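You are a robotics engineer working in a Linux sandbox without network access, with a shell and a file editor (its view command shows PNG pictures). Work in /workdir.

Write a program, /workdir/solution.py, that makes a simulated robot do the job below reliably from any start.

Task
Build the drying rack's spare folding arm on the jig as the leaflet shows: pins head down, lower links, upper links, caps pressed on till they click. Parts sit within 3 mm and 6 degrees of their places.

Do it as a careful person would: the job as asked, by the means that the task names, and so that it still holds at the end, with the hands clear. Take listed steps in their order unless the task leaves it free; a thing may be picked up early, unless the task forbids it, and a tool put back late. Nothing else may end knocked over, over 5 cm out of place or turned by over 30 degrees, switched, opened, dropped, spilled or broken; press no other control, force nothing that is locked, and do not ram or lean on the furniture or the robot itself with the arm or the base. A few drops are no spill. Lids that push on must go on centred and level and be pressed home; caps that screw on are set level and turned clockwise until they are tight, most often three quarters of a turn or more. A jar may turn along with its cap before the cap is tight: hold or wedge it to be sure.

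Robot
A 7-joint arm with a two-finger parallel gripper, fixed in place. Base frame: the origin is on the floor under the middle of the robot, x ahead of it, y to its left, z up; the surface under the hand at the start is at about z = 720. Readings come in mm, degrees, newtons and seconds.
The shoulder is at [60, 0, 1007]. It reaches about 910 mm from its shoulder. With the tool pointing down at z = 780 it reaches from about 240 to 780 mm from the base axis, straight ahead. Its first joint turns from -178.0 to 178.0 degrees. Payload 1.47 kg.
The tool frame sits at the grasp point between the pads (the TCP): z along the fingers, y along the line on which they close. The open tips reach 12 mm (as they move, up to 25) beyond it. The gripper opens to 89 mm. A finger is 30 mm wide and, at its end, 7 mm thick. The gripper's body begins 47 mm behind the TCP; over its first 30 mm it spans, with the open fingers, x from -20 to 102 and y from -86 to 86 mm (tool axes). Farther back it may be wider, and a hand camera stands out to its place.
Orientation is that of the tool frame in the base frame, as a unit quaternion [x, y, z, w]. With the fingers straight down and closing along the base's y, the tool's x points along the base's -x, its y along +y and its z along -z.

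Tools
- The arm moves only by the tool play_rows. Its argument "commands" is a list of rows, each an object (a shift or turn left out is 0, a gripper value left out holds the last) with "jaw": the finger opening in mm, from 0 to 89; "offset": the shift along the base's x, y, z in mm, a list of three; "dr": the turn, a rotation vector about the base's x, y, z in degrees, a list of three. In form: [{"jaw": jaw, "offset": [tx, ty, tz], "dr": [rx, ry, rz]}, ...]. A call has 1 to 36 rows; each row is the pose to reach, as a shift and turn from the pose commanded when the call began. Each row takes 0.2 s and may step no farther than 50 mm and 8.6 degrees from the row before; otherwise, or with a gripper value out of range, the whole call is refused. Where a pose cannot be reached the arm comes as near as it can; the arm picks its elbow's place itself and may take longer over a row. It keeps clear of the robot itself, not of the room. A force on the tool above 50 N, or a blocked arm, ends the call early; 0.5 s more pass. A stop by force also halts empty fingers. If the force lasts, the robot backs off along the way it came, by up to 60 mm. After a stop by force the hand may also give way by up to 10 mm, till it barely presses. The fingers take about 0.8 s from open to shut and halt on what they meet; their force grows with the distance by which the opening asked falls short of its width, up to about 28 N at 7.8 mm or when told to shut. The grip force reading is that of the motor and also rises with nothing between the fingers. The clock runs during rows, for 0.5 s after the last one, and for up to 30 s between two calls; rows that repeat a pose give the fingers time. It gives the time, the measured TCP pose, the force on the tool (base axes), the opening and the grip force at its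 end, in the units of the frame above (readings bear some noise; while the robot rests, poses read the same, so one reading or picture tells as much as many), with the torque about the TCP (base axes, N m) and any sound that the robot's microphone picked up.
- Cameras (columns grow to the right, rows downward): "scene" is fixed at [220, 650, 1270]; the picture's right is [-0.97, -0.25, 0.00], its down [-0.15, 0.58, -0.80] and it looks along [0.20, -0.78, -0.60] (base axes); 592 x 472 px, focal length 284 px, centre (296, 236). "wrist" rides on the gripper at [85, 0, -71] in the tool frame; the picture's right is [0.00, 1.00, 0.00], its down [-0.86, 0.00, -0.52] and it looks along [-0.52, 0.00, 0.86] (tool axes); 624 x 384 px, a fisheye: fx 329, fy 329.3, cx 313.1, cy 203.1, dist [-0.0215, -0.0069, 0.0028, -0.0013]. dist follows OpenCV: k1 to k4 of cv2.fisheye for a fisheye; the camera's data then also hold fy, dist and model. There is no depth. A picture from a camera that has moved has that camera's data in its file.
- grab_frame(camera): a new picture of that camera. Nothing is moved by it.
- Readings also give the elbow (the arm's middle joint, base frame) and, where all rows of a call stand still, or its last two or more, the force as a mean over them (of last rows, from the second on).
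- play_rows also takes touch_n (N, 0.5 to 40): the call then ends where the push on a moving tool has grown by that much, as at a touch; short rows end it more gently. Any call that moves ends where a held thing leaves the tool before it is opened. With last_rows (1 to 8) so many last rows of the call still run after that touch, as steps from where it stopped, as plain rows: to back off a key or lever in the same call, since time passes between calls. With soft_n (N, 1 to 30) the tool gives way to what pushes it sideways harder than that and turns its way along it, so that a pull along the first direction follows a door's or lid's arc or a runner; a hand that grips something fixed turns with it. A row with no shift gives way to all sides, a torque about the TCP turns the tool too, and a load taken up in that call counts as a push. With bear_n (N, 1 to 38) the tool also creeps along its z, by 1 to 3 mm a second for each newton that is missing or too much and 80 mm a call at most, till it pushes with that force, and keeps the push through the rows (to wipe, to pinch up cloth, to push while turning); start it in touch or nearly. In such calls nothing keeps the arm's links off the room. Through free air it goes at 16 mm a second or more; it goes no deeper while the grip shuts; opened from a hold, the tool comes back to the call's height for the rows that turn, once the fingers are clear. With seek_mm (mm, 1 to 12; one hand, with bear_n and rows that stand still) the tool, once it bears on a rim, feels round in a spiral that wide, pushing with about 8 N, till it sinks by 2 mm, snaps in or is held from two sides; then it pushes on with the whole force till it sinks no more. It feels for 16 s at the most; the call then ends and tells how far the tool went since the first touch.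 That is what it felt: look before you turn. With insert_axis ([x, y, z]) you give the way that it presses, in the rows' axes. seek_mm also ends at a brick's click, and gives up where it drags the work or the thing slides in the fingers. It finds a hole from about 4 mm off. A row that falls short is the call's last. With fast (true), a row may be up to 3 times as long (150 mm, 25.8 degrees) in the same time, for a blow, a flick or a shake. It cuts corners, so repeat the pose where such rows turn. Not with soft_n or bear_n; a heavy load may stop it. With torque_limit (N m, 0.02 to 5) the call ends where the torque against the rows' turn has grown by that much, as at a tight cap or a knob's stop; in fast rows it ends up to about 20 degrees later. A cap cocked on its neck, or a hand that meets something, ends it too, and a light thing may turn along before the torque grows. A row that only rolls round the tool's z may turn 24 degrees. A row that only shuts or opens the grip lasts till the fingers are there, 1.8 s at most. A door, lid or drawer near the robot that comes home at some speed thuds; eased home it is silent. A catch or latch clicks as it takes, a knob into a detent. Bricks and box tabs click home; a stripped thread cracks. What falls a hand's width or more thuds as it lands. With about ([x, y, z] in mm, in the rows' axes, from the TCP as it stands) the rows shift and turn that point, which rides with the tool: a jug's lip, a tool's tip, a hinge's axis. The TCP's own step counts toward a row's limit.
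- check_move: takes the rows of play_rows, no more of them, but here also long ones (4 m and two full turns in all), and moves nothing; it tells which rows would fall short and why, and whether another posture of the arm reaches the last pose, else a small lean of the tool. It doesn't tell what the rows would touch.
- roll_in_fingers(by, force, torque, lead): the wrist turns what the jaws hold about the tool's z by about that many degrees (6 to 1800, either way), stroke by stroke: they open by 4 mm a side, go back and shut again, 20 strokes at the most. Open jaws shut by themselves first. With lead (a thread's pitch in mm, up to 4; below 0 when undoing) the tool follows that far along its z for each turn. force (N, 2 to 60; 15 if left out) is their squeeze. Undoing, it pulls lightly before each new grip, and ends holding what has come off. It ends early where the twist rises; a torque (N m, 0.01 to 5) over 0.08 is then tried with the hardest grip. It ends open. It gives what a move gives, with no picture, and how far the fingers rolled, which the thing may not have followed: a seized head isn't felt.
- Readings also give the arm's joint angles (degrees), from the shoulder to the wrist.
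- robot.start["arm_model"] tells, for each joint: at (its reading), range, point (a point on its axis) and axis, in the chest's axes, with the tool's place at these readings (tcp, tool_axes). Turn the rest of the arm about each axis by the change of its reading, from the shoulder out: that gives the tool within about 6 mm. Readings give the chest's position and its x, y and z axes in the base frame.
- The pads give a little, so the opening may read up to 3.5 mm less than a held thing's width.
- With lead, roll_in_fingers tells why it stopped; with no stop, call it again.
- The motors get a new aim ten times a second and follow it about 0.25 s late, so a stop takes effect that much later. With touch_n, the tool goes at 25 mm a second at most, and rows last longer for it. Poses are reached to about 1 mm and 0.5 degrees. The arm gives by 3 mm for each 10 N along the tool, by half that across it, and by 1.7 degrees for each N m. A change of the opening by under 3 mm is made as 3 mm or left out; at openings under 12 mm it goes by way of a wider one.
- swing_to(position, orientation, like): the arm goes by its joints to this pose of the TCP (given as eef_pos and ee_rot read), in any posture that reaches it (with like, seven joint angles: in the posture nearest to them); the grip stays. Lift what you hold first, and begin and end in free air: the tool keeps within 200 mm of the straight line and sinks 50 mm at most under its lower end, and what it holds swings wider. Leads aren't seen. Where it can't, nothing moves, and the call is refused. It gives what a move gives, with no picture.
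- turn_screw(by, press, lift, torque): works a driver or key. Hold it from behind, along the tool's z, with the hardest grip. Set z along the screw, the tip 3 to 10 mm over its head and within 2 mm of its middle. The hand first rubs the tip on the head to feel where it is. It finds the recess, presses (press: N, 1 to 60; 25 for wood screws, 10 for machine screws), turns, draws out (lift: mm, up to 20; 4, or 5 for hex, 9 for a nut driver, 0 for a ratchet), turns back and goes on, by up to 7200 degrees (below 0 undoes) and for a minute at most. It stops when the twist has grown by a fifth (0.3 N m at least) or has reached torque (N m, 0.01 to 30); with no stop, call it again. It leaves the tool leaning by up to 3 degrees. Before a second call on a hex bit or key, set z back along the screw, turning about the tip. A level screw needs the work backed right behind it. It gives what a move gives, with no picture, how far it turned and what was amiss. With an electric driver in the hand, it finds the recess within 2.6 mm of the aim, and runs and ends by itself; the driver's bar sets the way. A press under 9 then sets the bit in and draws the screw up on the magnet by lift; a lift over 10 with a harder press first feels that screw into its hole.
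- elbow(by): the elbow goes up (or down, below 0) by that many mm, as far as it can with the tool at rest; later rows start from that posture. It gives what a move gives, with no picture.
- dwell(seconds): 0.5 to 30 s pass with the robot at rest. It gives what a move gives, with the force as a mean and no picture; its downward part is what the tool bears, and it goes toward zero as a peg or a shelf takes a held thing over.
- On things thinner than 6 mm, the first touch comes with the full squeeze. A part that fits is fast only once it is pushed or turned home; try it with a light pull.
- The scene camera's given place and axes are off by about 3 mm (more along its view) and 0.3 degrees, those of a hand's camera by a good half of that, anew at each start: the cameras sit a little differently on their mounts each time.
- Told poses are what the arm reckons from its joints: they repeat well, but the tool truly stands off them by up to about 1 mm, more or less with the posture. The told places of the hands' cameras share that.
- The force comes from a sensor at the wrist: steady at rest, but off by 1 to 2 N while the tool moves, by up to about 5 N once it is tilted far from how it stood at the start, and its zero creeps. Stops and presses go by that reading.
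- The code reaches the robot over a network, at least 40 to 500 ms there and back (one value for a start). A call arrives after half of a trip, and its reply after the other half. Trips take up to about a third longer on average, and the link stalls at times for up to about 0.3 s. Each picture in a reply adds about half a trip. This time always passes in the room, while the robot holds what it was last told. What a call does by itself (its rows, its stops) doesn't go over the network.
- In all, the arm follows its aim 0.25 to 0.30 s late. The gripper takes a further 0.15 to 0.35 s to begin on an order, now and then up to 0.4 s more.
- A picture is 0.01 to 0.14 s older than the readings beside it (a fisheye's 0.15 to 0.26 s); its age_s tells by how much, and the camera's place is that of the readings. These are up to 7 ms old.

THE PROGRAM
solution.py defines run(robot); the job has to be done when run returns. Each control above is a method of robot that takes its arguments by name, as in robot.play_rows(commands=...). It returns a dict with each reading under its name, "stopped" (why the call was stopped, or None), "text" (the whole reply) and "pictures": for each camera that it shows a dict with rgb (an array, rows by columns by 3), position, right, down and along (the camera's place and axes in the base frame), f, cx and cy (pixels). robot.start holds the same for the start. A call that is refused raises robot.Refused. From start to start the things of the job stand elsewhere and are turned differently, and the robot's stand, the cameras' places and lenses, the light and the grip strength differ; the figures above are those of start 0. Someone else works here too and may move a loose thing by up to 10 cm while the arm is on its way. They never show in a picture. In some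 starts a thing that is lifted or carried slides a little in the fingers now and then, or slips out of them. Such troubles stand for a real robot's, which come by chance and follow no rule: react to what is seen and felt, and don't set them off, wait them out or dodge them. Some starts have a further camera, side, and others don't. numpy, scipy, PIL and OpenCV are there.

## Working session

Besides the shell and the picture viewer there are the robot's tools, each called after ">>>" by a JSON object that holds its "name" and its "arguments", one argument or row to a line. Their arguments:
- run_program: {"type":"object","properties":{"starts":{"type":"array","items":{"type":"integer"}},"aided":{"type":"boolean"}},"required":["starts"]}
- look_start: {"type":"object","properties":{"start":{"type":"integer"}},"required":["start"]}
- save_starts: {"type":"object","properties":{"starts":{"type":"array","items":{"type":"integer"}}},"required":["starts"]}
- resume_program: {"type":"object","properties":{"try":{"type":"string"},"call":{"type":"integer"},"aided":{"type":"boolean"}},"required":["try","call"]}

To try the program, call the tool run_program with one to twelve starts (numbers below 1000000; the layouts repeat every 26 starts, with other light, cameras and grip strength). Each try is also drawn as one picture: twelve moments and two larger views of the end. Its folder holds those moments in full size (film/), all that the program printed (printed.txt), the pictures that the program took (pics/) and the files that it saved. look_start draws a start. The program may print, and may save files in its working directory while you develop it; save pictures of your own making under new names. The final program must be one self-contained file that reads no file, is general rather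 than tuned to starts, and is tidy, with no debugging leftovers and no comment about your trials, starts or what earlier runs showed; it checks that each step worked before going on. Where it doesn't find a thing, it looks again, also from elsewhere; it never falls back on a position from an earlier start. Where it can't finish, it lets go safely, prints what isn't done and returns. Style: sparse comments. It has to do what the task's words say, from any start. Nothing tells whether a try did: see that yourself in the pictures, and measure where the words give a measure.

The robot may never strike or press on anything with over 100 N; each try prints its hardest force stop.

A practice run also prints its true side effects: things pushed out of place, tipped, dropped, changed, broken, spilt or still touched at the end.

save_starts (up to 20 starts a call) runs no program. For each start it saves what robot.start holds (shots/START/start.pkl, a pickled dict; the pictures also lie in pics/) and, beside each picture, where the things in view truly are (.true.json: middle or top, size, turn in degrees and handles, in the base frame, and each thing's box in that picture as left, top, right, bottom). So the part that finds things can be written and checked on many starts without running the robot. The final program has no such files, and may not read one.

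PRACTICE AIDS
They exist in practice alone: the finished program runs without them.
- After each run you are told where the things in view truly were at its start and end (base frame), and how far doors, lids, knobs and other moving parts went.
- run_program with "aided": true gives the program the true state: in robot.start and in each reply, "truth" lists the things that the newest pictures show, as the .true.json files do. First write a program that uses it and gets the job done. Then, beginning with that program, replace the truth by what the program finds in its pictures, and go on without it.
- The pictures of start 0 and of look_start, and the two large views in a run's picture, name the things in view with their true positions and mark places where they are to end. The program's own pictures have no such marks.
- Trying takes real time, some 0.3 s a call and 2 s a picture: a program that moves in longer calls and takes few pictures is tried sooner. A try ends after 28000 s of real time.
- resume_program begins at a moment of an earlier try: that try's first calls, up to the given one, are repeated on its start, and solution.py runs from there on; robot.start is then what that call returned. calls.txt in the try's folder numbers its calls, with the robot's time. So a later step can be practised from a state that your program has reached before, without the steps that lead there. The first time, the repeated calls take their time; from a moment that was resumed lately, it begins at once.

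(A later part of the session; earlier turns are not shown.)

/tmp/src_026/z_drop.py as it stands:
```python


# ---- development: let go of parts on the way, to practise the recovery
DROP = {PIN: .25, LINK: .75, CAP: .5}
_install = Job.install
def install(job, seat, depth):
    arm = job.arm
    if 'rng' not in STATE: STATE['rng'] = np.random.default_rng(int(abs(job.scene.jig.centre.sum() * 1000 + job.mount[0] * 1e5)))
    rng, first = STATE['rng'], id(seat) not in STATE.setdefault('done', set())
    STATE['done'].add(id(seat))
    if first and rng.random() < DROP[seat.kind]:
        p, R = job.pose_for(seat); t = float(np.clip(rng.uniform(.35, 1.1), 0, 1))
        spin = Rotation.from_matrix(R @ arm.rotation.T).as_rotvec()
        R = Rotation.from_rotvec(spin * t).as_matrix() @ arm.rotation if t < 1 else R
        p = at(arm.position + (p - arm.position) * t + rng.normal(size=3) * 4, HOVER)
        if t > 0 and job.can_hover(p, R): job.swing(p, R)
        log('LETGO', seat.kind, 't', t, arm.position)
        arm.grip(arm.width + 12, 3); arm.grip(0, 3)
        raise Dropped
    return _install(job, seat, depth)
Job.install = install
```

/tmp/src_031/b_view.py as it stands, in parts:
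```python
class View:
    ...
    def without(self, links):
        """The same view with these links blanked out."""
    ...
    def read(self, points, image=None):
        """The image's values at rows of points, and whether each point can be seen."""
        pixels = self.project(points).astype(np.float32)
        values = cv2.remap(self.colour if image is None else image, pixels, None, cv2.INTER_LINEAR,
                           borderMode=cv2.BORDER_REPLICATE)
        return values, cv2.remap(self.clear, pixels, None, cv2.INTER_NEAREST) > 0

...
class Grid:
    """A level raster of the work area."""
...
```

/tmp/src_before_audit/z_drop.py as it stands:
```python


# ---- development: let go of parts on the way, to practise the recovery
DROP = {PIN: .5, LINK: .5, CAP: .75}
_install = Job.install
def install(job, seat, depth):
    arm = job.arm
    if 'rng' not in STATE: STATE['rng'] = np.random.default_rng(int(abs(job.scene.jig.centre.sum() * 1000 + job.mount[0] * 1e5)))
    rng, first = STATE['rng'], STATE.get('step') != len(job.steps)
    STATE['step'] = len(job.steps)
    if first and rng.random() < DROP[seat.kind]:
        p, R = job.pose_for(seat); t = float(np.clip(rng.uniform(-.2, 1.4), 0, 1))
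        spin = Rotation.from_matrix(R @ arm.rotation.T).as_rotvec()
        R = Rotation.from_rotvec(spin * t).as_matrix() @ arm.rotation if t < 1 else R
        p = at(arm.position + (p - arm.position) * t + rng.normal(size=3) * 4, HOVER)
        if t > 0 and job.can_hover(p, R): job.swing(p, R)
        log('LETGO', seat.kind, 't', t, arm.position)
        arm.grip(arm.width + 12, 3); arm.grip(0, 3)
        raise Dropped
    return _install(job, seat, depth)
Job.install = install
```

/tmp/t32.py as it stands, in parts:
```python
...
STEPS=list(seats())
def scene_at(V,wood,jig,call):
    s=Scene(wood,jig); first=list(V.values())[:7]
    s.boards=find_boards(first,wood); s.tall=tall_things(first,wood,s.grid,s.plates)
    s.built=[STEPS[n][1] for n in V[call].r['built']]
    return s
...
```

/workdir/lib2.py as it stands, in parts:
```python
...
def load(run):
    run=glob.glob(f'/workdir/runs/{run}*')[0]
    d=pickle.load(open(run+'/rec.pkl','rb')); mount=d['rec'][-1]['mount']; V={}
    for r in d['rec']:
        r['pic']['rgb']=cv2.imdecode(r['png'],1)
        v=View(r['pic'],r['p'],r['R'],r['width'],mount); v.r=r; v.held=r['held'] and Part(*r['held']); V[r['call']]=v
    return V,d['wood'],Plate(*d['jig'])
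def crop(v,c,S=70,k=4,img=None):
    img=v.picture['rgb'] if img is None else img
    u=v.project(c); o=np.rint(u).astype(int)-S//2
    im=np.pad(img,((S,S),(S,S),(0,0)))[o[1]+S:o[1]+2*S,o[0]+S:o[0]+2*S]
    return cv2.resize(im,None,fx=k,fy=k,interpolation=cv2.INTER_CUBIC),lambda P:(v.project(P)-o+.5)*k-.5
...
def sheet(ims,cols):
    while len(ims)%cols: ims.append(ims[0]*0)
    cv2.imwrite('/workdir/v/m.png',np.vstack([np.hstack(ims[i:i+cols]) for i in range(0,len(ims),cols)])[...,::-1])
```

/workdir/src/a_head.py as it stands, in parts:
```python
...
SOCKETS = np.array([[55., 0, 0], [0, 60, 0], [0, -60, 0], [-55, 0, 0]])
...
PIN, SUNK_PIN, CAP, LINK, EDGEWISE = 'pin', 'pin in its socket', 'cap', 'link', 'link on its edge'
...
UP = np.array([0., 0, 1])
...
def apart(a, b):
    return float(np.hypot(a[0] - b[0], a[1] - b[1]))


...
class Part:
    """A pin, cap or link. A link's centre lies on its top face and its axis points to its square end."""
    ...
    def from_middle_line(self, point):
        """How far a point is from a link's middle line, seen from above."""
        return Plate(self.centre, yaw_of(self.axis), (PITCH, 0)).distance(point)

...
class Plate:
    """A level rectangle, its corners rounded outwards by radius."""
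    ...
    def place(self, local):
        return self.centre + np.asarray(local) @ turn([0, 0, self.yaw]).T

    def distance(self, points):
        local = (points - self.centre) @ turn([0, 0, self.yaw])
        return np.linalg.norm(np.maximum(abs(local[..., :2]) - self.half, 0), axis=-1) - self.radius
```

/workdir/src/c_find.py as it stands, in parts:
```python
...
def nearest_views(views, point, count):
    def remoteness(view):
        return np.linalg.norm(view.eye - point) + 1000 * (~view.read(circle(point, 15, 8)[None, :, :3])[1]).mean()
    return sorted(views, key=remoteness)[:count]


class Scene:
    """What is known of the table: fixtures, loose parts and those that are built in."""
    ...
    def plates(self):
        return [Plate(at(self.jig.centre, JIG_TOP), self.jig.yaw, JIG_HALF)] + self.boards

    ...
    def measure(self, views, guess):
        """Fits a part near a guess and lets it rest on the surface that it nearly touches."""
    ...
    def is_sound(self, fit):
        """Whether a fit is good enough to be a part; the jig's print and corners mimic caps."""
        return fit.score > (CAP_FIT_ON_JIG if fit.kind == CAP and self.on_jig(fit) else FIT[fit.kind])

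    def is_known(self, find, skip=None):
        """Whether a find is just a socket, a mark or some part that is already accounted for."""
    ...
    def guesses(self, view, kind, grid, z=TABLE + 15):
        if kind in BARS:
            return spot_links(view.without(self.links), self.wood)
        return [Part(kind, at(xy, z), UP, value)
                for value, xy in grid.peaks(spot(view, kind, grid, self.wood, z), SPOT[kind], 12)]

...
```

>>> {"name": "run_program", "arguments": {
  "starts": [114,116,117,118,119,120,121,122],
  "aided": true
}}

```text
start 114: the program ran to its end; ended at 973 s after 476 calls; force stops 0; side effects: none; picture: runs/032_start114/film.png
truly, at the start (base frame, mm): pivot pin middle [475.0, 335.0, 726.0], turned 42.0 degrees; pivot pin middle [665.0, 233.0, 726.0], turned -47.0 degrees; pivot pin middle [583.0, -210.0, 742.0], turned -153.0 degrees; pivot pin middle [738.0, -212.0, 726.0], turned -94.0 degrees; flat link middle [618.0, 365.0, 743.0], turned -91.0 degrees; flat link middle [628.0, -225.0, 743.0], turned -90.0 degrees; flat link middle [673.0, 365.0, 743.0], turned -91.0 degrees; flat link middle [683.0, -225.0, 743.0], turned -90.0 degrees; pin cap middle [567.0, 358.0, 736.0], turned 74.0 degrees; pin cap middle [723.0, 262.0, 727.0], turned 98.0 degrees; pin cap middle [542.0, -192.0, 736.0], turned -95.0 degrees; pin cap middle [587.0, -337.0, 736.0], turned -169.0 degrees; link jig middle [588.0, 70.0, 736.0], turned -90.0 degrees; green parts board middle [598.0, 365.0, 730.0], turned -91.0 degrees
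truly, at the end (base frame, mm): flat link middle [587.0, 9.0, 754.0], turned -47.0 degrees; flat link middle [586.0, 129.0, 754.0], turned -47.0 degrees; flat link middle [587.0, 9.0, 759.0], turned -132.0 degrees; flat link middle [585.0, 130.0, 759.0], turned -132.0 degrees; pin cap middle [586.0, 130.0, 770.0], turned 44.0 degrees; pin cap middle [531.0, 69.0, 770.0], turned -81.0 degrees; pin cap middle [641.0, 71.0, 770.0], turned -76.0 degrees; pin cap middle [587.0, 9.0, 770.0], turned -139.0 degrees; link jig middle [586.0, 69.0, 736.0], turned -89.0 degrees; blue parts board middle [608.0, -225.0, 730.0], turned -90.0 degrees; green parts board middle [598.0, 365.0, 730.0], turned -91.0 degrees
84   jig [-2.4 -0.7] 0.8 1
93   jig [-2.1 -0.6] 0.8 3
calls 475 robot s 972.9 real s 1144 {'aside': 4, 'survey': 1, 'review': 0, 'GONE': 0, 'NOGRASP': 0, 'DRAG': 0, 'LETGO': 0, 'DROPPED': 0, 'install link False': 0}

start 116: the program ran to its end; ended at 732 s after 380 calls; force stops 0; side effects: none; picture: runs/032_start116/film.png
truly, at the start (base frame, mm): pivot pin middle [476.0, 239.0, 742.0], turned 94.0 degrees; pivot pin middle [534.0, 328.0, 742.0], turned 137.0 degrees; pivot pin middle [416.0, -234.0, 733.0], turned 8.0 degrees; pivot pin middle [638.0, -150.0, 726.0], turned 126.0 degrees; flat link middle [603.0, 322.0, 743.0], turned -97.0 degrees; flat link middle [579.0, -289.0, 743.0], turned -96.0 degrees; flat link middle [658.0, 316.0, 743.0], turned -97.0 degrees; flat link middle [633.0, -294.0, 743.0], turned -96.0 degrees; pin cap middle [481.0, 302.0, 736.0], turned -84.0 degrees; pin cap middle [445.0, 357.0, 727.0], turned 26.0 degrees; pin cap middle [478.0, -381.0, 736.0], turned -45.0 degrees; pin cap middle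 [384.0, -297.0, 727.0], turned 166.0 degrees; green parts board middle [583.0, 325.0, 730.0], turned -97.0 degrees; link jig middle [538.0, 20.0, 736.0], turned -90.0 degrees; blue t-shirt middle [589.0, 613.0, 752.0], its own corners (two of the hem, then the upper outer ends) [[593.0, 534.0, 721.0], [585.0, 606.0, 721.0], [687.0, 662.0, 721.0], [512.0, 558.0, 721.0]], the middle of its top edge [611.0, 697.0, 725.0], 20% lying open
truly, at the end (base frame, mm): flat link middle [538.0, -40.0, 754.0], turned -48.0 degrees; flat link middle [538.0, 80.0, 754.0], turned -48.0 degrees; flat link middle [538.0, -40.0, 759.0], turned -133.0 degrees; flat link middle [538.0, 80.0, 759.0], turned -132.0 degrees; pin cap middle [539.0, 80.0, 770.0], turned -113.0 degrees; pin cap middle [538.0, -40.0, 770.0], turned 135.0 degrees; pin cap middle [483.0, 20.0, 770.0], turned -6.0 degrees; pin cap middle [593.0, 20.0, 770.0], turned -155.0 degrees; link jig middle [538.0, 20.0, 736.0], turned -90.0 degrees; blue parts board middle [559.0, -287.0, 730.0], turned -96.0 degrees; green parts board middle [583.0, 325.0, 730.0], turned -97.0 degrees
calls 380 robot s 731.6 real s 852 {'aside': 2, 'survey': 1, 'review': 0, 'GONE': 0, 'NOGRASP': 0, 'DRAG': 0, 'LETGO': 0, 'DROPPED': 0, 'install link False': 0}

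start 117: the program ran to its end; ended at 808 s after 414 calls; force stops 0; side effects: none; picture: runs/032_start117/film.png
truly, at the start (base frame, mm): pivot pin middle [458.0, 281.0, 726.0], turned 89.0 degrees; pivot pin middle [558.0, 246.0, 742.0], turned -37.0 degrees; pivot pin middle [511.0, -290.0, 742.0], turned 38.0 degrees; pivot pin middle [541.0, -171.0, 742.0], turned -62.0 degrees; flat link middle [602.0, 315.0, 743.0], turned -95.0 degrees; flat link middle [578.0, -275.0, 743.0], turned -90.0 degrees; flat link middle [657.0, 311.0, 743.0], turned -95.0 degrees; flat link middle [633.0, -275.0, 743.0], turned -90.0 degrees; pin cap middle [520.0, 477.0, 727.0], turned 101.0 degrees; pin cap middle [505.0, 221.0, 736.0], turned -177.0 degrees; pin cap middle [409.0, -359.0, 727.0], turned 14.0 degrees; pin cap middle [519.0, -349.0, 736.0], turned -47.0 degrees; link jig middle [538.0, 20.0, 736.0], turned -90.0 degrees; green parts board middle [583.0, 317.0, 730.0], turned -95.0 degrees; blue parts board middle [558.0, -275.0, 730.0], turned -90.0 degrees
truly, at the end (base frame, mm): flat link middle [539.0, -40.0, 754.0], turned -47.0 degrees; flat link middle [538.0, 80.0, 754.0], turned -47.0 degrees; flat link middle [539.0, -40.0, 759.0], turned -133.0 degrees; flat link middle [538.0, 80.0, 759.0], turned -133.0 degrees; pin cap middle [538.0, -40.0, 770.0], turned -113.0 degrees; pin cap middle [593.0, 20.0, 770.0], turned 162.0 degrees; pin cap middle [484.0, 20.0, 770.0], turned -83.0 degrees; pin cap middle [538.0, 80.0, 770.0], turned -17.0 degrees; link jig middle [538.0, 20.0, 736.0], turned -90.0 degrees; blue parts board middle [558.0, -275.0, 730.0], turned -90.0 degrees; green parts board middle [583.0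, 317.0, 730.0], turned -95.0 degrees
calls 414 robot s 808.3 real s 987 {'aside': 3, 'survey': 1, 'review': 0, 'GONE': 0, 'NOGRASP': 0, 'DRAG': 0, 'LETGO': 0, 'DROPPED': 0, 'install link False': 0}

start 118: the program ran to its end; ended at 1371 s after 743 calls; force stops 0; side effects: none; picture: runs/032_start118/film.png
truly, at the start (base frame, mm): pivot pin middle [505.0, 212.0, 742.0], turned -150.0 degrees; pivot pin middle [482.0, 413.0, 742.0], turned -96.0 degrees; pivot pin middle [365.0, -267.0, 733.0], turned 132.0 degrees; pivot pin middle [671.0, -275.0, 733.0], turned 123.0 degrees; flat link middle [583.0, 305.0, 743.0], turned -89.0 degrees; flat link middle [578.0, -275.0, 743.0], turned -90.0 degrees; flat link middle [638.0, 305.0, 743.0], turned -89.0 degrees; flat link middle [633.0, -275.0, 743.0], turned -90.0 degrees; pin cap middle [621.0, 444.0, 727.0], turned -174.0 degrees; pin cap middle [523.0, 449.0, 727.0], turned -114.0 degrees; pin cap middle [408.0, -238.0, 727.0], turned 98.0 degrees; pin cap middle [365.0, -317.0, 727.0], turned -10.0 degrees; link jig middle [538.0, 20.0, 736.0], turned -90.0 degrees
truly, at the end (base frame, mm): pivot pin middle [484.0, 20.0, 759.0], turned 124.0 degrees; flat link middle [539.0, 80.0, 754.0], turned -48.0 degrees; flat link middle [539.0, 80.0, 759.0], turned -133.0 degrees; flat link middle [539.0, -40.0, 754.0], turned -47.0 degrees; flat link middle [538.0, -40.0, 759.0], turned -133.0 degrees; pin cap middle [539.0, 80.0, 770.0], turned -83.0 degrees; pin cap middle [538.0, -40.0, 770.0], turned -69.0 degrees; pin cap middle [594.0, 20.0, 770.0], turned 127.0 degrees; pin cap middle [570.0, 12.0, 745.0], turned -60.0 degrees; link jig middle [538.0, 20.0, 736.0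], turned -90.0 degrees; green parts board middle [563.0, 305.0, 730.0], turned -89.0 degrees; blue parts board middle [558.0, -275.0, 730.0], turned -90.0 degrees
407   jig [0.6 1.7] -0.1 1
Not done: cap 4 (a part or the jig is nowhere to be seen).
calls 743 robot s 1370.4 real s 1362 {'aside': 3, 'survey': 9, 'review': 9, 'GONE': 2, 'NOGRASP': 0, 'DRAG': 0, 'LETGO': 0, 'DROPPED': 2, 'install link False': 0}

start 119: the program ran to its end; ended at 1192 s after 617 calls; force stops 0; side effects: none; picture: runs/032_start119/film.png
truly, at the start (base frame, mm): pivot pin middle [450.0, 191.0, 733.0], turned -35.0 degrees; pivot pin middle [497.0, -439.0, 742.0], turned 143.0 degrees; pivot pin middle [610.0, -254.0, 733.0], turned -88.0 degrees; flat link middle [578.0, 215.0, 743.0], turned -90.0 degrees; flat link middle [570.0, -399.0, 743.0], turned -86.0 degrees; flat link middle [633.0, 215.0, 743.0], turned -90.0 degrees; flat link middle [625.0, -395.0, 743.0], turned -86.0 degrees; pin cap middle [570.0, 89.0, 729.0], turned 173.0 degrees; pin cap middle [452.0, 344.0, 727.0], turned 0.0 degrees; pin cap middle [453.0, -404.0, 736.0], turned -152.0 degrees; pin cap middle [527.0, -381.0, 736.0], turned 102.0 degrees; blue t-shirt middle [589.0, 513.0, 752.0], its own corners (two of the hem, then the upper outer ends) [[593.0, 434.0, 721.0], [585.0, 506.0, 721.0], [687.0, 562.0, 721.0], [512.0, 458.0, 721.0]], the middle of its top edge [611.0, 597.0, 725.0], 20% lying open; green parts board middle [558.0, 215.0, 730.0], turned -90.0 degrees
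truly, at the end (base frame, mm): flat link middle [539.0, -140.0, 759.0], turned -132.0 degrees; flat link middle [538.0, -140.0, 754.0], turned -48.0 degrees; flat link middle [538.0, -20.0, 754.0], turned -47.0 degrees; flat link middle [538.0, -20.0, 759.0], turned -132.0 degrees; pin cap middle [484.0, -80.0, 770.0], turned -150.0 degrees; pin cap middle [538.0, -140.0, 770.0], turned 26.0 degrees; pin cap middle [538.0, -20.0, 770.0], turned -112.0 degrees; pin cap middle [594.0, -80.0, 770.0], turned 107.0 degrees; link jig middle [538.0, -80.0, 736.0], turned -90.0 degrees; green parts board middle [558.0, 215.0, 730.0], turned -90.0 degrees; blue parts board middle [550.0, -401.0, 730.0], turned -86.0 degrees
calls 617 robot s 1191.4 real s 1204 {'aside': 7, 'survey': 1, 'review': 3, 'GONE': 0, 'NOGRASP': 0, 'DRAG': 0, 'LETGO': 0, 'DROPPED': 6, 'install link False': 0}

start 120: the program ran to its end; ended at 696 s after 387 calls; force stops 0; side effects: none; picture: runs/032_start120/film.png
truly, at the start (base frame, mm): pivot pin middle [521.0, 249.0, 742.0], turned -135.0 degrees; pivot pin middle [585.0, 394.0, 742.0], turned -6.0 degrees; pivot pin middle [503.0, -429.0, 742.0], turned 124.0 degrees; pivot pin middle [569.0, -230.0, 742.0], turned 88.0 degrees; flat link middle [627.0, 294.0, 743.0], turned -85.0 degrees; flat link middle [610.0, -337.0, 743.0], turned -88.0 degrees; flat link middle [682.0, 300.0, 743.0], turned -85.0 degrees; flat link middle [665.0, -335.0, 743.0], turned -88.0 degrees; pin cap middle [517.0, 393.0, 736.0], turned 21.0 degrees; pin cap middle [589.0, 168.0, 729.0], turned 0.0 degrees; pin cap middle [571.0, -307.0, 736.0], turned 118.0 degrees; pin cap middle [541.0, -367.0, 736.0], turned 30.0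 degrees; link jig middle [588.0, -30.0, 736.0], turned -90.0 degrees; green parts board middle [607.0, 293.0, 730.0], turned -85.0 degrees
truly, at the end (base frame, mm): flat link middle [588.0, -90.0, 754.0], turned -48.0 degrees; flat link middle [588.0, 30.0, 754.0], turned -47.0 degrees; flat link middle [588.0, -90.0, 759.0], turned -133.0 degrees; flat link middle [588.0, 31.0, 759.0], turned -133.0 degrees; pin cap middle [588.0, -90.0, 770.0], turned -23.0 degrees; pin cap middle [533.0, -30.0, 770.0], turned -25.0 degrees; pin cap middle [643.0, -30.0, 770.0], turned 112.0 degrees; pin cap middle [588.0, 30.0, 770.0], turned 60.0 degrees; link jig middle [588.0, -30.0, 736.0], turned -90.0 degrees; blue parts board middle [590.0, -338.0, 730.0], turned -88.0 degrees; green parts board middle [607.0, 293.0, 730.0], turned -85.0 degrees
calls 387 robot s 696.1 real s 943 {'aside': 1, 'survey': 1, 'review': 0, 'GONE': 0, 'NOGRASP': 0, 'DRAG': 0, 'LETGO': 0, 'DROPPED': 0, 'install link False': 0}

start 121: the program ran to its end; ended at 866 s after 398 calls; force stops 0; side effects: none; picture: runs/032_start121/film.png
truly, at the start (base frame, mm): pivot pin middle [569.0, 284.0, 742.0], turned -7.0 degrees; pivot pin middle [721.0, 139.0, 733.0], turned 2.0 degrees; pivot pin middle [394.0, -309.0, 733.0], turned -55.0 degrees; pivot pin middle [524.0, -232.0, 742.0], turned -64.0 degrees; flat link middle [628.0, 265.0, 743.0], turned -90.0 degrees; flat link middle [625.0, -317.0, 743.0], turned -93.0 degrees; flat link middle [683.0, 265.0, 743.0], turned -90.0 degrees; flat link middle [680.0, -319.0, 743.0], turned -93.0 degrees; pin cap middle [636.0, 408.0, 727.0], turned -110.0 degrees; pin cap middle [494.0, 199.0, 727.0], turned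 27.0 degrees; pin cap middle [586.0, -371.0, 736.0], turned -21.0 degrees; pin cap middle [517.0, -402.0, 736.0], turned 5.0 degrees; blue parts board middle [605.0, -316.0, 730.0], turned -93.0 degrees; link jig middle [588.0, -30.0, 736.0], turned -90.0 degrees
truly, at the end (base frame, mm): flat link middle [589.0, -90.0, 754.0], turned -47.0 degrees; flat link middle [589.0, 30.0, 754.0], turned -48.0 degrees; flat link middle [589.0, -90.0, 759.0], turned -133.0 degrees; flat link middle [589.0, 30.0, 759.0], turned -133.0 degrees; pin cap middle [533.0, -30.0, 770.0], turned 113.0 degrees; pin cap middle [589.0, 30.0, 770.0], turned 26.0 degrees; pin cap middle [589.0, -90.0, 770.0], turned -2.0 degrees; pin cap middle [643.0, -30.0, 770.0], turned 45.0 degrees; link jig middle [588.0, -30.0, 736.0], turned -90.0 degrees; blue parts board middle [605.0, -316.0, 730.0], turned -93.0 degrees; green parts board middle [608.0, 265.0, 730.0], turned -90.0 degrees
calls 398 robot s 865.8 real s 1116 {'aside': 2, 'survey': 1, 'review': 0, 'GONE': 0, 'NOGRASP': 0, 'DRAG': 0, 'LETGO': 0, 'DROPPED': 0, 'install link False': 0}

start 122: the program ran to its end; ended at 805 s after 435 calls; force stops 0; side effects: none; picture: runs/032_start122/film.png
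truly, at the start (base frame, mm): pivot pin middle [703.0, 165.0, 733.0], turned 120.0 degrees; pivot pin middle [607.0, 304.0, 742.0], turned 121.0 degrees; pivot pin middle [561.0, -269.0, 742.0], turned -117.0 degrees; pivot pin middle [611.0, -142.0, 733.0], turned 167.0 degrees; flat link middle [644.0, 342.0, 743.0], turned -92.0 degrees; flat link middle [628.0, -275.0, 743.0], turned -90.0 degrees; flat link middle [699.0, 340.0, 743.0], turned -92.0 degrees; flat link middle [683.0, -275.0, 743.0], turned -90.0 degrees; pin cap middle [496.0, 345.0, 727.0], turned -138.0 degrees; pin cap middle [529.0, 200.0, 727.0], turned 22.0 degrees; pin cap middle [413.0, -242.0, 727.0], turned -136.0 degrees; pin cap middle [482.0, -240.0, 727.0], turned 38.0 degrees; link jig middle [588.0, 20.0, 736.0], turned -90.0 degrees; blue parts board middle [608.0, -275.0, 730.0], turned -90.0 degrees; green parts board middle [624.0, 342.0, 730.0], turned -92.0 degrees
truly, at the end (base frame, mm): flat link middle [588.0, -40.0, 754.0], turned -47.0 degrees; flat link middle [589.0, 80.0, 754.0], turned -48.0 degrees; flat link middle [589.0, -40.0, 759.0], turned -133.0 degrees; flat link middle [588.0, 80.0, 759.0], turned -132.0 degrees; pin cap middle [533.0, 20.0, 770.0], turned -117.0 degrees; pin cap middle [588.0, 80.0, 770.0], turned -21.0 degrees; pin cap middle [589.0, -40.0, 770.0], turned 134.0 degrees; pin cap middle [644.0, 20.0, 770.0], turned 48.0 degrees; link jig middle [588.0, 20.0, 736.0], turned -90.0 degrees; blue parts board middle [608.0, -275.0, 730.0], turned -90.0 degrees; green parts board middle [624.0, 342.0, 730.0], turned -92.0 degrees
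calls 435 robot s 805.0 real s 924 {'aside': 4, 'survey': 1, 'review': 0, 'GONE': 0, 'NOGRASP': 0, 'DRAG': 0, 'LETGO': 0, 'DROPPED': 0, 'install link False': 0}
```

```bash
cd /workdir && grep -n -A45 "DROPPED" runs/032_start118/log.txt | tail -52 | cut -c1-150; cat lib2.py; cat /tmp/t24.py /tmp/t32.py
```

```text
112-352   take cap 18.70 [-11.2   0.   17.6]
113-352   aside cap tilt 70.00 [356.   42.7 746.4]
114-355   lower 741.36 short 3.74 F [ 1.6 -0.6 -0.7]
115-364 inspect cap [355.6  31.2 727. ] t0 y0 s0.45 (err [-0.4  0.2  0. ] T0) cost 0/0 yaw 0 z 748.0 open 34 ready
116-367   lower 748.00 short -0.60 F [ 1.1 -0.2 -0.1]
117-370 STOP stopped in row 4: the held thing left the tool; the commanded pose is now the measured one [355.2  31.  825.3]
118:370 DROPPED at [355.2  31.  825.3]
119-380 inspect cap [308.6  -4.1 729.4] t90 y105 s0.30 (err [ 0.6 -1.1  0.4] T88) cost 0/0 yaw 105 z 749.6 open 34 
120-383   lower 749.60 short 0.50 F [ 0.4 -0.5  0.5]
121-386   take cap 18.70 [-10.7   0.   20.6]
122-386   aside cap tilt 70.00 [356.   14.3 747.1]
123-389   lower 742.08 short 3.32 F [-3.9 -1.2 -1.5]
124-398 inspect cap [357.1  25.1 727. ] t0 y0 s0.43 (err [0.1 0.1 0. ] T0) cost 0/0 yaw 0 z 748.0 open 34 ready
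125-401   lower 748.00 short 0.00 F [0.7 0.2 0.1]
126-404   take cap 18.70 [-0.3 -0.  21.1]
127-407   held cap true-prior [-0.1  0.6 -0.2] after [-0.1  0.6 -0.2] tilt 0
128-407   jig [0.6 1.7] -0.1 1
129-410   lower 788.10 short 3.20 F [ 0.6 -0.4  0.1]
130-416   push [539.6 -39.8 789.8] clicks 3 peak 22.50
131-416   install cap True
132-431   jig [ 0.2 -0. ] 0.0 4
133-431 review pins [1, 1, 1, 1] missing [0, 0, 1]
134-460   jig [0.3 0.3] 0.0 3
135-460 survey 2 jig [538.1  20.1 752. ] -0.01 mount [ 0.6 -0.5 -0.6 -0.  -0.1 -0.1] [array([ 558.2, -275. ]), array([562.5, 305.7])]
136-472   jig [ 0.2 -0.1] 0.0 4
137-472 review pins [1, 1, 1, 1] missing [0, 0, 1]
138-498   jig [0.5 0.1] -0.1 3
139-498 survey 3 jig [538.1  20.1 752. ] -0.01 mount [ 0.6 -0.5 -0.6 -0.  -0.1 -0.1] [array([ 558.1, -275.1]), array([562.8, 304.9])]
140-510   jig [0.1 0.1] -0.0 4
141-510 review pins [1, 1, 1, 1] missing [0, 0, 1]
142-533   jig [0.3 0.1] 0.0 3
143-533 survey 4 jig [538.1  20.1 752. ] -0.01 mount [ 0.6 -0.5 -0.6 -0.  -0.1 -0.1] [array([562.5, 304.9]), array([ 558.3, -275. ])]
144-545   jig [ 0.1 -0.3] -0.0 4
145-545 review pins [1, 1, 1, 1] missing [0, 0, 1]
146-574   jig [0.2 0.3] -0.0 3
147-574 survey 5 jig [538.1  20.1 752. ] -0.01 mount [ 0.6 -0.5 -0.6 -0.  -0.1 -0.1] [array([ 558.1, -275.1]), array([562.5, 305.8])]
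148-586   jig [0.1 0.1] 0.0 4
149-586 review pins [1, 1, 1, 1] missing [0, 0, 1]
150-612   jig [0.1 0.3] 0.0 3
151-612 survey 6 jig [538.1  20.1 752. ] -0.01 mount [ 0.6 -0.5 -0.6 -0.  -0.1 -0.1] [array([562.4, 304.9]), array([ 558.1, -275. ])]
152-624   jig [ 0.1 -0. ] -0.0 4
153-624 review pins [1, 1, 1, 1] missing [0, 0, 1]
154-647   jig [0.6 0.2] 0.1 3
155-647 survey 7 jig [538.1  20.1 752. ] -0.01 mount [ 0.6 -0.5 -0.6 -0.  -0.1 -0.1] [array([562.7, 305.2]), array([ 558.4, -275. ])]
156-647     cap [596.6 180.4 723.3] t90 y91 s0.20 (err [ 57.6 100.4 -46.7] T0)
157-662 inspect cap [542.2  53.7 749.7] t50 y93 s0.25 (err [  3.2 -26.3 -20.3] T0) GONE
158-691   jig [0.2 0.4] 0.0 3
159-691 survey 8 jig [538.1  20.1 752. ] -0.01 mount [ 0.6 -0.5 -0.6 -0.  -0.1 -0.1] [array([ 558. , -274.9]), array([562.6, 305.8])]
160-703   jig [-0.1 -0.1] 0.1 4
161-703 review pins [1, 1, 1, 1] missing [0, 0, 1]
162-729   jig [0.2 0.1] 0.1 3
163-729 survey 9 jig [538.1  20.1 752. ] -0.01 mount [ 0.6 -0.5 -0.6 -0.  -0.1 -0.1] [array([562.5, 305. ]), array([ 558.3, -275.1])]
import pickle,glob,sys,time,types
exec(''.join(open('/workdir/src/'+n).read() for n in ('a_head.py','b_view.py','c_find.py','d_arm.py','e_plan.py','f_job.py')))
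np.set_printoptions(precision=1,suppress=True,linewidth=200)
def load(run):
    run=glob.glob(f'/workdir/runs/{run}*')[0]
    d=pickle.load(open(run+'/rec.pkl','rb')); mount=d['rec'][-1]['mount']; V={}
    for r in d['rec']:
        r['pic']['rgb']=cv2.imdecode(r['png'],1)
        v=View(r['pic'],r['p'],r['R'],r['width'],mount); v.r=r; v.held=r['held'] and Part(*r['held']); V[r['call']]=v
    return V,d['wood'],Plate(*d['jig'])
def crop(v,c,S=70,k=4,img=None):
    img=v.picture['rgb'] if img is None else img
    u=v.project(c); o=np.rint(u).astype(int)-S//2
    im=np.pad(img,((S,S),(S,S),(0,0)))[o[1]+S:o[1]+2*S,o[0]+S:o[0]+2*S]
    return cv2.resize(im,None,fx=k,fy=k,interpolation=cv2.INTER_CUBIC),lambda P:(v.project(P)-o+.5)*k-.5
def draw(im,pr,v,p,col):
    if p.kind==LINK:
        side=unit(np.cross(UP,p.axis)); pts=p.centre+BAR_OUTLINES[LINK][:,:1]*p.axis+BAR_OUTLINES[LINK][:,1:2]*side
    else:
        pts,n,w=round_outline(p.kind,p.centre[None],p.axis[None],v.eye); pts=pts[0][w[0]>0]
    for q in pr(pts): cv2.circle(im,tuple(int(round(a)) for a in q),1,col,-1)
def sheet(ims,cols):
    while len(ims)%cols: ims.append(ims[0]*0)
    cv2.imwrite('/workdir/v/m.png',np.vstack([np.hstack(ims[i:i+cols]) for i in range(0,len(ims),cols)])[...,::-1])
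exec(open('/workdir/lib2.py').read())
ims=[]
for run,call in [a.split(':') for a in sys.argv[1:]]:
    run=glob.glob(f'/workdir/runs/{run}')[0]
    d=pickle.load(open(f'{run}/rec.pkl','rb')); mount=d['rec'][-1]['mount']; jig=Plate(*d['jig'])
    r=min(d['rec'],key=lambda r:abs(r['call']-int(call)))
    im=cv2.imdecode(r['png'],1)[:300,62:562].copy()
    cv2.putText(im,'%s %d'%(run[-8:],r['call']),(5,14),0,.5,(255,255,0),1)
    ims.append(im)
sheet(ims,3)
exec(open('/workdir/lib2.py').read())
import re
STEPS=list(seats())
def scene_at(V,wood,jig,call):
    s=Scene(wood,jig); first=list(V.values())[:7]
    s.boards=find_boards(first,wood); s.tall=tall_things(first,wood,s.grid,s.plates)
    s.built=[STEPS[n][1] for n in V[call].r['built']]
    return s
if __name__=='__main__':
  for a in sys.argv[1:]:
    run,calls=a.split(':'); V,wood,jig=load(run); keys=list(V)
    for call in map(int,calls.split(',')):
        i=keys.index(call); views=[V[k] for k in keys[i-3:i+1]]
        s=scene_at(V,wood,jig,call)
        T=[t for v in views for t in v.r['truth'] if t['name']=='pin cap']
        grid=Grid(jig.centre-230,jig.centre+230,1.5); tried=[]
        for g in sorted((g for v in views for g in s.guesses(v,CAP,grid,SOCKET_TOP-3)),key=lambda g:-g.score):
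            if len(tried)<12 and all(apart(g.centre,p)>14 for p in tried) and not s.is_tall(g.centre) and not s.is_known(g):
                tried.append(g.centre); vs=nearest_views(views,g.centre,3); f=s.measure(vs,g)
                e=min(apart(t['centre'],f.centre) for t in T)
                if f.score>.1: print(run,call,(g.centre-jig.centre)[:2],'spot %.2f fit %.2f uneven %.2f err %.0f'%(g.score,f.score,unevenness(vs,f),e),'z %.0f t %.0f'%(f.centre[2],f.tilt))
```

```bash
cd /workdir && export OMP_NUM_THREADS=1 && grep -n -B8 -A14 "DROPPED" runs/032_start118/log.txt | head -30 | cut -c1-150; cat > /tmp/t40.py <<'E'
exec(open('/workdir/lib2.py').read())
V,wood,jig=load('032_start118'); keys=[k for k in V if 417<=k<=431]; print(keys)
c=np.array([570,12,745.]); ims=[]
for k in keys[-4:]:
    im,pr=crop(V[k],c,150,3); ims.append(im); print(k,V[k].eye, [t for t in V[k].r['truth'] if t['name']=='pin cap' and t['centre'][2]<760])
sheet(ims,2)
E
python3 /tmp/t40.py | cut -c1-300
```

```text
83-248   jig [0.9 0.7] 0.2 1
84-251   lower 788.00 short 3.40 F [ 0.  -0.7  0.6]
85-257   push [594.5  20.2 790. ] clicks 1 peak 21.40
86-257   install cap True
87-266 inspect cap [ 364.9 -316.7  727. ] t0 y0 s0.45 (err [-0.1  0.3  0. ] T0) cost 0/0 yaw 90 z 748.0 open 34 ready
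88-269   lower 748.00 short -0.20 F [ 0.3 -0.2  0.7]
89-272   take cap 18.70 [ 0.2  0.  20.9]
90-273 STOP the held thing left the tool; the commanded pose is now the measured one [528.3 -49.8 823.8]
91:273 DROPPED at [528.3 -49.8 823.8]
92-276 HEARD thud
93-286   jig [ 0.2 -0. ] -0.0 4
94-286 review pins [1, 1, 1, 1] missing [0, 0, 0]
95-286     cap [569.3  12.6 745. ] t0 y0 s0.31 (err [-0.7  0.6  0. ] T0)
96-292 inspect cap [569.3  12.6 745. ] t0 y0 s0.31 (err [-0.7  0.6  0. ] T0) GONE
97-300 inspect cap [620.8 443.5 727. ] t0 y0 s0.56 (err [-0.2 -0.5  0. ] T0) cost 0/0 yaw 270 z 748.0 open 34 ready
98-303   lower 748.00 short 0.20 F [ 0.4 -0.8  0.1]
99-306   take cap 18.70 [-0.4 -0.  21.3]
100-309   held cap true-prior [ 0.5  0.1 -0.4] after [ 0.5  0.1 -0.4] tilt 0
101-309   jig [0.4 0.1] -0.1 1
102-312   lower 788.30 short 3.40 F [ 0.6 -0.5  0.3]
103-317   push [538.8  80.1 790.3] clicks 2 peak 17.50
104-317   install cap True
105-328 inspect cap [523.2 449.3 727. ] t180 y-180 s0.59 (err [0.2 0.3 0. ] T180) cost 1/0 yaw 270 z 747.5 open 34 
--
110-346 inspect cap [355.   37.8 729.4] t90 y-89 s0.28 (err [-0.   1.8  0.4] T86) cost 0/0 yaw -89 z 746.9 open 34 
111-349   lower 746.90 short 0.10 F [ 0.7 -0.1  0.1]
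112-352   take cap 18.70 [-11.2   0.   17.6]
113-352   aside cap tilt 70.00 [356.   42.7 746.4]
114-355   lower 741.36 short 3.74 F [ 1.6 -0.6 -0.7]
115-364 inspect cap [355.6  31.2 727. ] t0 y0 s0.45 (err [-0.4  0.2  0. ] T0) cost 0/0 yaw 0 z 748.0 open 34 ready
[422, 425, 428, 431]
422 [539.1 105.7 920.3] [{'name': 'pin cap', 'centre': [570.0, 12.0, 745.0], 'size': [19.0, 19.0, 14.0], 'yaw': -60.0, 'tilt': 0, 'foot_top_z': [738.0, 752.0]}]
425 [623.4  19.3 920.3] [{'name': 'pin cap', 'centre': [570.0, 12.0, 745.0], 'size': [19.0, 19.0, 14.0], 'yaw': -60.0, 'tilt': 0, 'foot_top_z': [738.0, 752.0]}]
428 [537.1 -65.4 920.2] [{'name': 'pin cap', 'centre': [570.0, 12.0, 745.0], 'size': [19.0, 19.0, 14.0], 'yaw': -60.0, 'tilt': 0, 'foot_top_z': [738.0, 752.0]}]
431 [457.5  -8.3 920.2] [{'name': 'pin cap', 'centre': [570.0, 12.0, 745.0], 'size': [19.0, 19.0, 14.0], 'yaw': -60.0, 'tilt': 0, 'foot_top_z': [738.0, 752.0]}]
```

View /workdir/v/m.png

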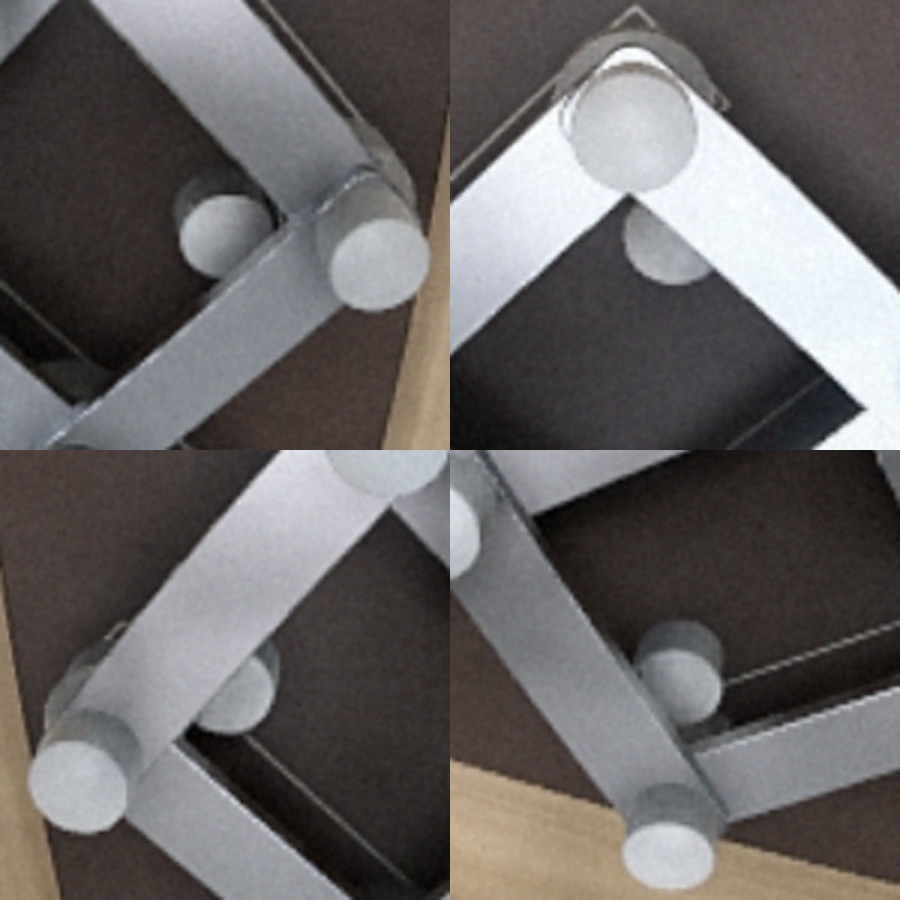

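```bash
cd /workdir && export OMP_NUM_THREADS=1 && cat > /tmp/t41.py <<'E'
exec(open('/tmp/t32.py').read().split("if __name__")[0])
V,wood,jig=load('032_start118'); keys=list(V)
s=scene_at(V,wood,jig,292); c=np.array([570,12,745.])
g=Part(CAP,np.array([569.3,12.6,745.]),UP,.31); s.loose=[g]
ims=[]
for ks in ([289,292],[277,280,283,286],[422,425,428,431]):
    vs=[V[k] for k in keys if min(abs(k-q) for q in ks)==0]
    if len(vs)>3: vs=nearest_views(vs,c,3)
    for name,use in (('plain',vs),('masked',[v.without(s.links) for v in vs])):
        f=s.measure(use,g); print(ks,len(vs),name,f.centre,'t%.0f s%.2f'%(f.tilt,f.score),'sound',s.is_sound(f),'known',s.is_known(f,g),[round(float(l.from_middle_line(f.centre)),1) for l in s.links])
for k in (289,292): ims.append(crop(V[k],c,150,3)[0]); print(V[k].eye)
sheet(ims,2)
s.loose=[]; grid=Grid(jig.centre-230,jig.centre+230,1.5)
for k in (422,425,428,431):
    print(k,[(x.centre[:2],round(float(x.score),2),s.is_known(x)) for x in s.guesses(V[k],CAP,grid,749) if apart(x.centre,c)<20])
E
python3 /tmp/t41.py
```

```text
[289, 292] 2 plain [573.9   9.4 747.4] t90 s0.27 sound True known True [21.4, 59.7, 74.2, 6.9]
[289, 292] 2 masked [569.   13.8 749.7] t50 s0.26 sound True known False [22.0, 59.1, 67.6, 13.5]
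[277, 280, 283, 286] 3 plain [569.2  12.6 745. ] t0 s0.31 sound True known False [22.7, 58.4, 68.6, 12.5]
[277, 280, 283, 286] 3 masked [568.6  12.7 745. ] t0 s0.27 sound True known False [23.0, 58.1, 68.0, 13.1]
[422, 425, 428, 431] 3 plain [569.   12.7 745. ] t0 s0.32 sound True known False [22.7, 58.3, 68.3, 12.7]
[422, 425, 428, 431] 3 masked [568.6  12.5 745. ] t0 s0.31 sound True known False [23.1, 58.0, 68.2, 12.9]
[653.4  -4.  894.9]
[504.9  68.7 895.2]
422 [(array([564.6,  13.6]), 0.33, False)]
425 [(array([578.1,   1.6]), 0.15, True)]
428 []
431 [(array([564.6,  16.6]), 0.27, False), (array([588.6,   6.1]), 0.24, True)]
```

```bash
cd /workdir && export OMP_NUM_THREADS=1 && cat src/z_drop.py && cat > /tmp/t42.py <<'E'
exec(open('/tmp/t32.py').read().split("if __name__")[0])
import os
for run in sorted(glob.glob('/workdir/runs/02[5-9]_*')+glob.glob('/workdir/runs/03*')):
    if not os.path.exists(run+'/rec.pkl'): continue
    d=pickle.load(open(run+'/rec.pkl','rb')); jig=Plate(*d['jig']); seen=set()
    for r in d['rec']:
        if not r.get('built') or not r['truth']: continue
        s=Scene(None,jig); s.built=[STEPS[n][1] for n in r['built']]
        if not s.links: continue
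        for t in r['truth']:
            c=np.array(t['centre'])
            if t['name']=='pin cap' and c[2]<780 and s.plates[0].distance(c)<5 and min(apart(c,p) for p in jig.place(SOCKETS))>3:
                key=tuple(np.rint(c/4))
                if key not in seen:
                    seen.add(key); print(run[-12:],r['call'],(c-jig.centre)[:2],c[2],'tilt',t['tilt'],'from link',np.sort([l.from_middle_line(c) for l in s.links])[:2])
E
python3 /tmp/t42.py
```

```text
# ---- development: let go of parts on the way, to practise the recovery
DROP = {PIN: .15, LINK: .25, CAP: 1}
_install = Job.install
def install(job, seat, depth):
    arm = job.arm
    if 'rng' not in STATE: STATE['rng'] = np.random.default_rng(int(abs(job.scene.jig.centre.sum() * 1000 + job.mount[0] * 1e5)))
    rng, first = STATE['rng'], id(seat) not in STATE.setdefault('done', set())
    STATE['done'].add(id(seat))
    if first and seat.kind == CAP and not STATE.get('edge'):
        STATE['edge'] = True
        spot = np.array([rng.uniform(272, 295), rng.uniform(-90, 90), 727.])
        R = reach_lean(arm, spot) @ hand(yaw_of(spot)); p = spot + 4 * UP - R @ job.held.centre
        job.swing(at(p, HOVER), R); arm.lower(p[2], p[2] + 10); log('LETGO edge', spot, arm.position)
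        arm.grip(arm.width + 14, 4); arm.rise(HOVER); arm.grip(0, 3)
        raise Dropped
    if first and rng.random() < DROP[seat.kind]:
        p, R = job.pose_for(seat); t = float(np.clip(rng.uniform(.5, 1.05), 0, 1))
        spin = Rotation.from_matrix(R @ arm.rotation.T).as_rotvec()
        R = Rotation.from_rotvec(spin * t).as_matrix() @ arm.rotation if t < 1 else R
        p = at(arm.position + (p - arm.position) * t + rng.normal(size=3) * 4, HOVER)
        if t > 0 and job.can_hover(p, R): job.swing(p, R)
        log('LETGO', seat.kind, 't', t, arm.position)
        arm.grip(arm.width + 12, 3); arm.grip(0, 3)
        raise Dropped
    return _install(job, seat, depth)
Job.install = install
/026_start81 387 [ 46.3 -72.4] 745.0 tilt 0 from link [25.9 42.5]
/026_start81 443 [-21.7  94.6] 764.0 tilt 180 from link [ 7.2 39.5]
/026_start95 774 [-35.1 -56.4] 747.0 tilt 86 from link [23.5 28.2]
/027_start78 405 [  6.8 108. ] 745.0 tilt 0 from link [27.5 37.4]
/027_start89 406 [ -8.1 127.9] 745.0 tilt 0 from link [40.4 51.4]
/027_start89 459 [ 1.9 13.9] 745.0 tilt 0 from link [29.7 32.6]
/027_start89 485 [ 1.9 -3.1] 745.0 tilt 0 from link [37.  39.8]
/028_start81 378 [-0.8 -2.3] 745.0 tilt 180 from link [38.4 39.5]
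/028_start81 472 [-13.8 128.7] 745.0 tilt 0 from link [36.2 56.6]
/028_start81 545 [-36.8 130.7] 747.0 tilt 86 from link [20.6 74.9]
/028_start81 644 [-64.8 -85.3] 745.0 tilt 0 from link [30.6 64.9]
/028_start84 303 [ 49.9 -42.2] 747.0 tilt 86 from link [24.7 42.5]
/028_start84 417 [-14.1  85.8] 764.0 tilt 0 from link [ 7.  27.9]
/028_start84 471 [ -5.1 -72.2] 769.0 tilt 0 from link [ 4.5 12. ]
/028_start84 515 [ -13.1 -114.2] 747.0 tilt 86 from link [27.  46.3]
/028_start88 425 [ 32.6 -65. ] 745.0 tilt 0 from link [20.8 27.5]
/028_start88 448 [ 41.6 -63. ] 745.0 tilt 0 from link [28.8 32.7]
/028_start88 530 [  1.6 -12. ] 745.0 tilt 0 from link [31.2 33.6]
/028_start88 624 [36.6 18. ] 764.0 tilt 0 from link [ 1.4 25.8]
/028_start92 303 [ 46.2 -10.2] 769.0 tilt 0 from link [ 0.3 13.4]
/028_start92 345 [ 35.2 -21.2] 769.0 tilt 0 from link [ 0.3 28.9]
/028_start92 361 [ 32.2 -23.2] 769.0 tilt 0 from link [ 1.2 32.4]
/028_start92 582 [-52.8 -59.2] 745.0 tilt 180 from link [38.3 39.3]
/028_start95 414 [-0.9 25.6] 745.0 tilt 0 from link [22.6 23.9]
/028_start95 440 [-0.9 14.6] 745.0 tilt 0 from link [30.  31.3]
/028_start95 454 [ 0.1 -1.4] 745.0 tilt 0 from link [39.5 39.7]
/028_start95 551 [-36.9  61.6] 745.0 tilt 0 from link [26.1 28.3]
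/028_start95 591 [-52.9  61.6] 745.0 tilt 0 from link [37.9 40.1]
/028_start98 314 [29.7 57.2] 747.0 tilt 90 from link [19.9 23.7]
/028_start98 340 [46.7 60.2] 745.0 tilt 180 from link [34.2 34.5]
/028_start98 485 [28.7 99.2] 772.0 tilt 90 from link [ 5.4 47.6]
/028_start98 549 [-14.3 107.2] 747.0 tilt 90 from link [21.2 42.5]
/029_start80 659 [ -12.9 -109.6] 745.0 tilt 0 from link [24.1 42.9]
/029_start80 754 [-77.9 -40.6] 745.0 tilt 0 from link [44.3 46.7]
/029_start80 810 [ 10.1 -27.6] 745.0 tilt 180 from link [14.4 29.4]
/029_start85 487 [40.7  5.3] 770.0 tilt 0 from link [ 6.6 14.7]
/029_start85 502 [-10.3  91.3] 745.0 tilt 180 from link [12.2 29.8]
/029_start85 549 [-13.3  65.3] 770.0 tilt 0 from link [ 7.3 14.1]
/029_start85 565 [ -18.3 -123.7] 747.0 tilt 90 from link [31.4 55.2]
/029_start85 628 [-13.3 -54.7] 771.0 tilt 0 from link [ 5.7 12.5]
/029_start85 650 [-13.3 -54.7] 770.0 tilt 0 from link [ 5.7 12.5]
/029_start85 906 [ 3.7 85.3] 745.0 tilt 180 from link [15.5 18.7]
/029_start85 979 [  0.7 101.3] 747.0 tilt 86 from link [27.1 28.7]
/029_start85 993 [  0.7 117.3] 745.0 tilt 0 from link [37.7 39.8]
/029_start85 1009 [-22.3  73.3] 745.0 tilt 0 from link [ 8.7 26.1]
/029_start90 483 [-17.2 135. ] 745.0 tilt 0 from link [38.  63.4]
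/029_start90 556 [-55.2  69. ] 747.0 tilt 86 from link [34.6 46.8]
/029_start90 647 [-75.2 -82. ] 745.0 tilt 0 from link [40.6 70.3]
/029_start92 368 [-14.8   6.8] 745.0 tilt 0 from link [25.  34.2]
/029_start92 463 [-54.8 -72.2] 745.0 tilt 0 from link [32.  48.6]
/030_start80 432 [-65.9  57.5] 747.0 tilt 86 from link [46.9 50.3]
/030_start80 508 [  10.1 -100.5] 745.0 tilt 180 from link [19.8 34.9]
/030_start80 534 [  11.1 -101.5] 745.0 tilt 180 from link [19.8 36.3]
/030_start80 655 [59.1 64.5] 745.0 tilt 0 from link [40.5 46.6]
/030_start85 430 [-23.2  77.5] 766.0 tilt 86 from link [ 5.1 28.8]
/030_start94 378 [ -7.8 -18.3] 745.0 tilt 0 from link [22.4 33.9]
/030_start94 404 [ 1.2 -3.3] 745.0 tilt 0 from link [37.4 39.1]
/030_start94 466 [-15.8  71.7] 764.0 tilt 0 from link [ 3.8 19.6]
/030_start94 652 [-30.8  32.7] 769.0 tilt 0 from link [ 4.3 40.6]
032_start118 277 [31.9 -8.1] 745.0 tilt 0 from link [11.5 22.5]
```

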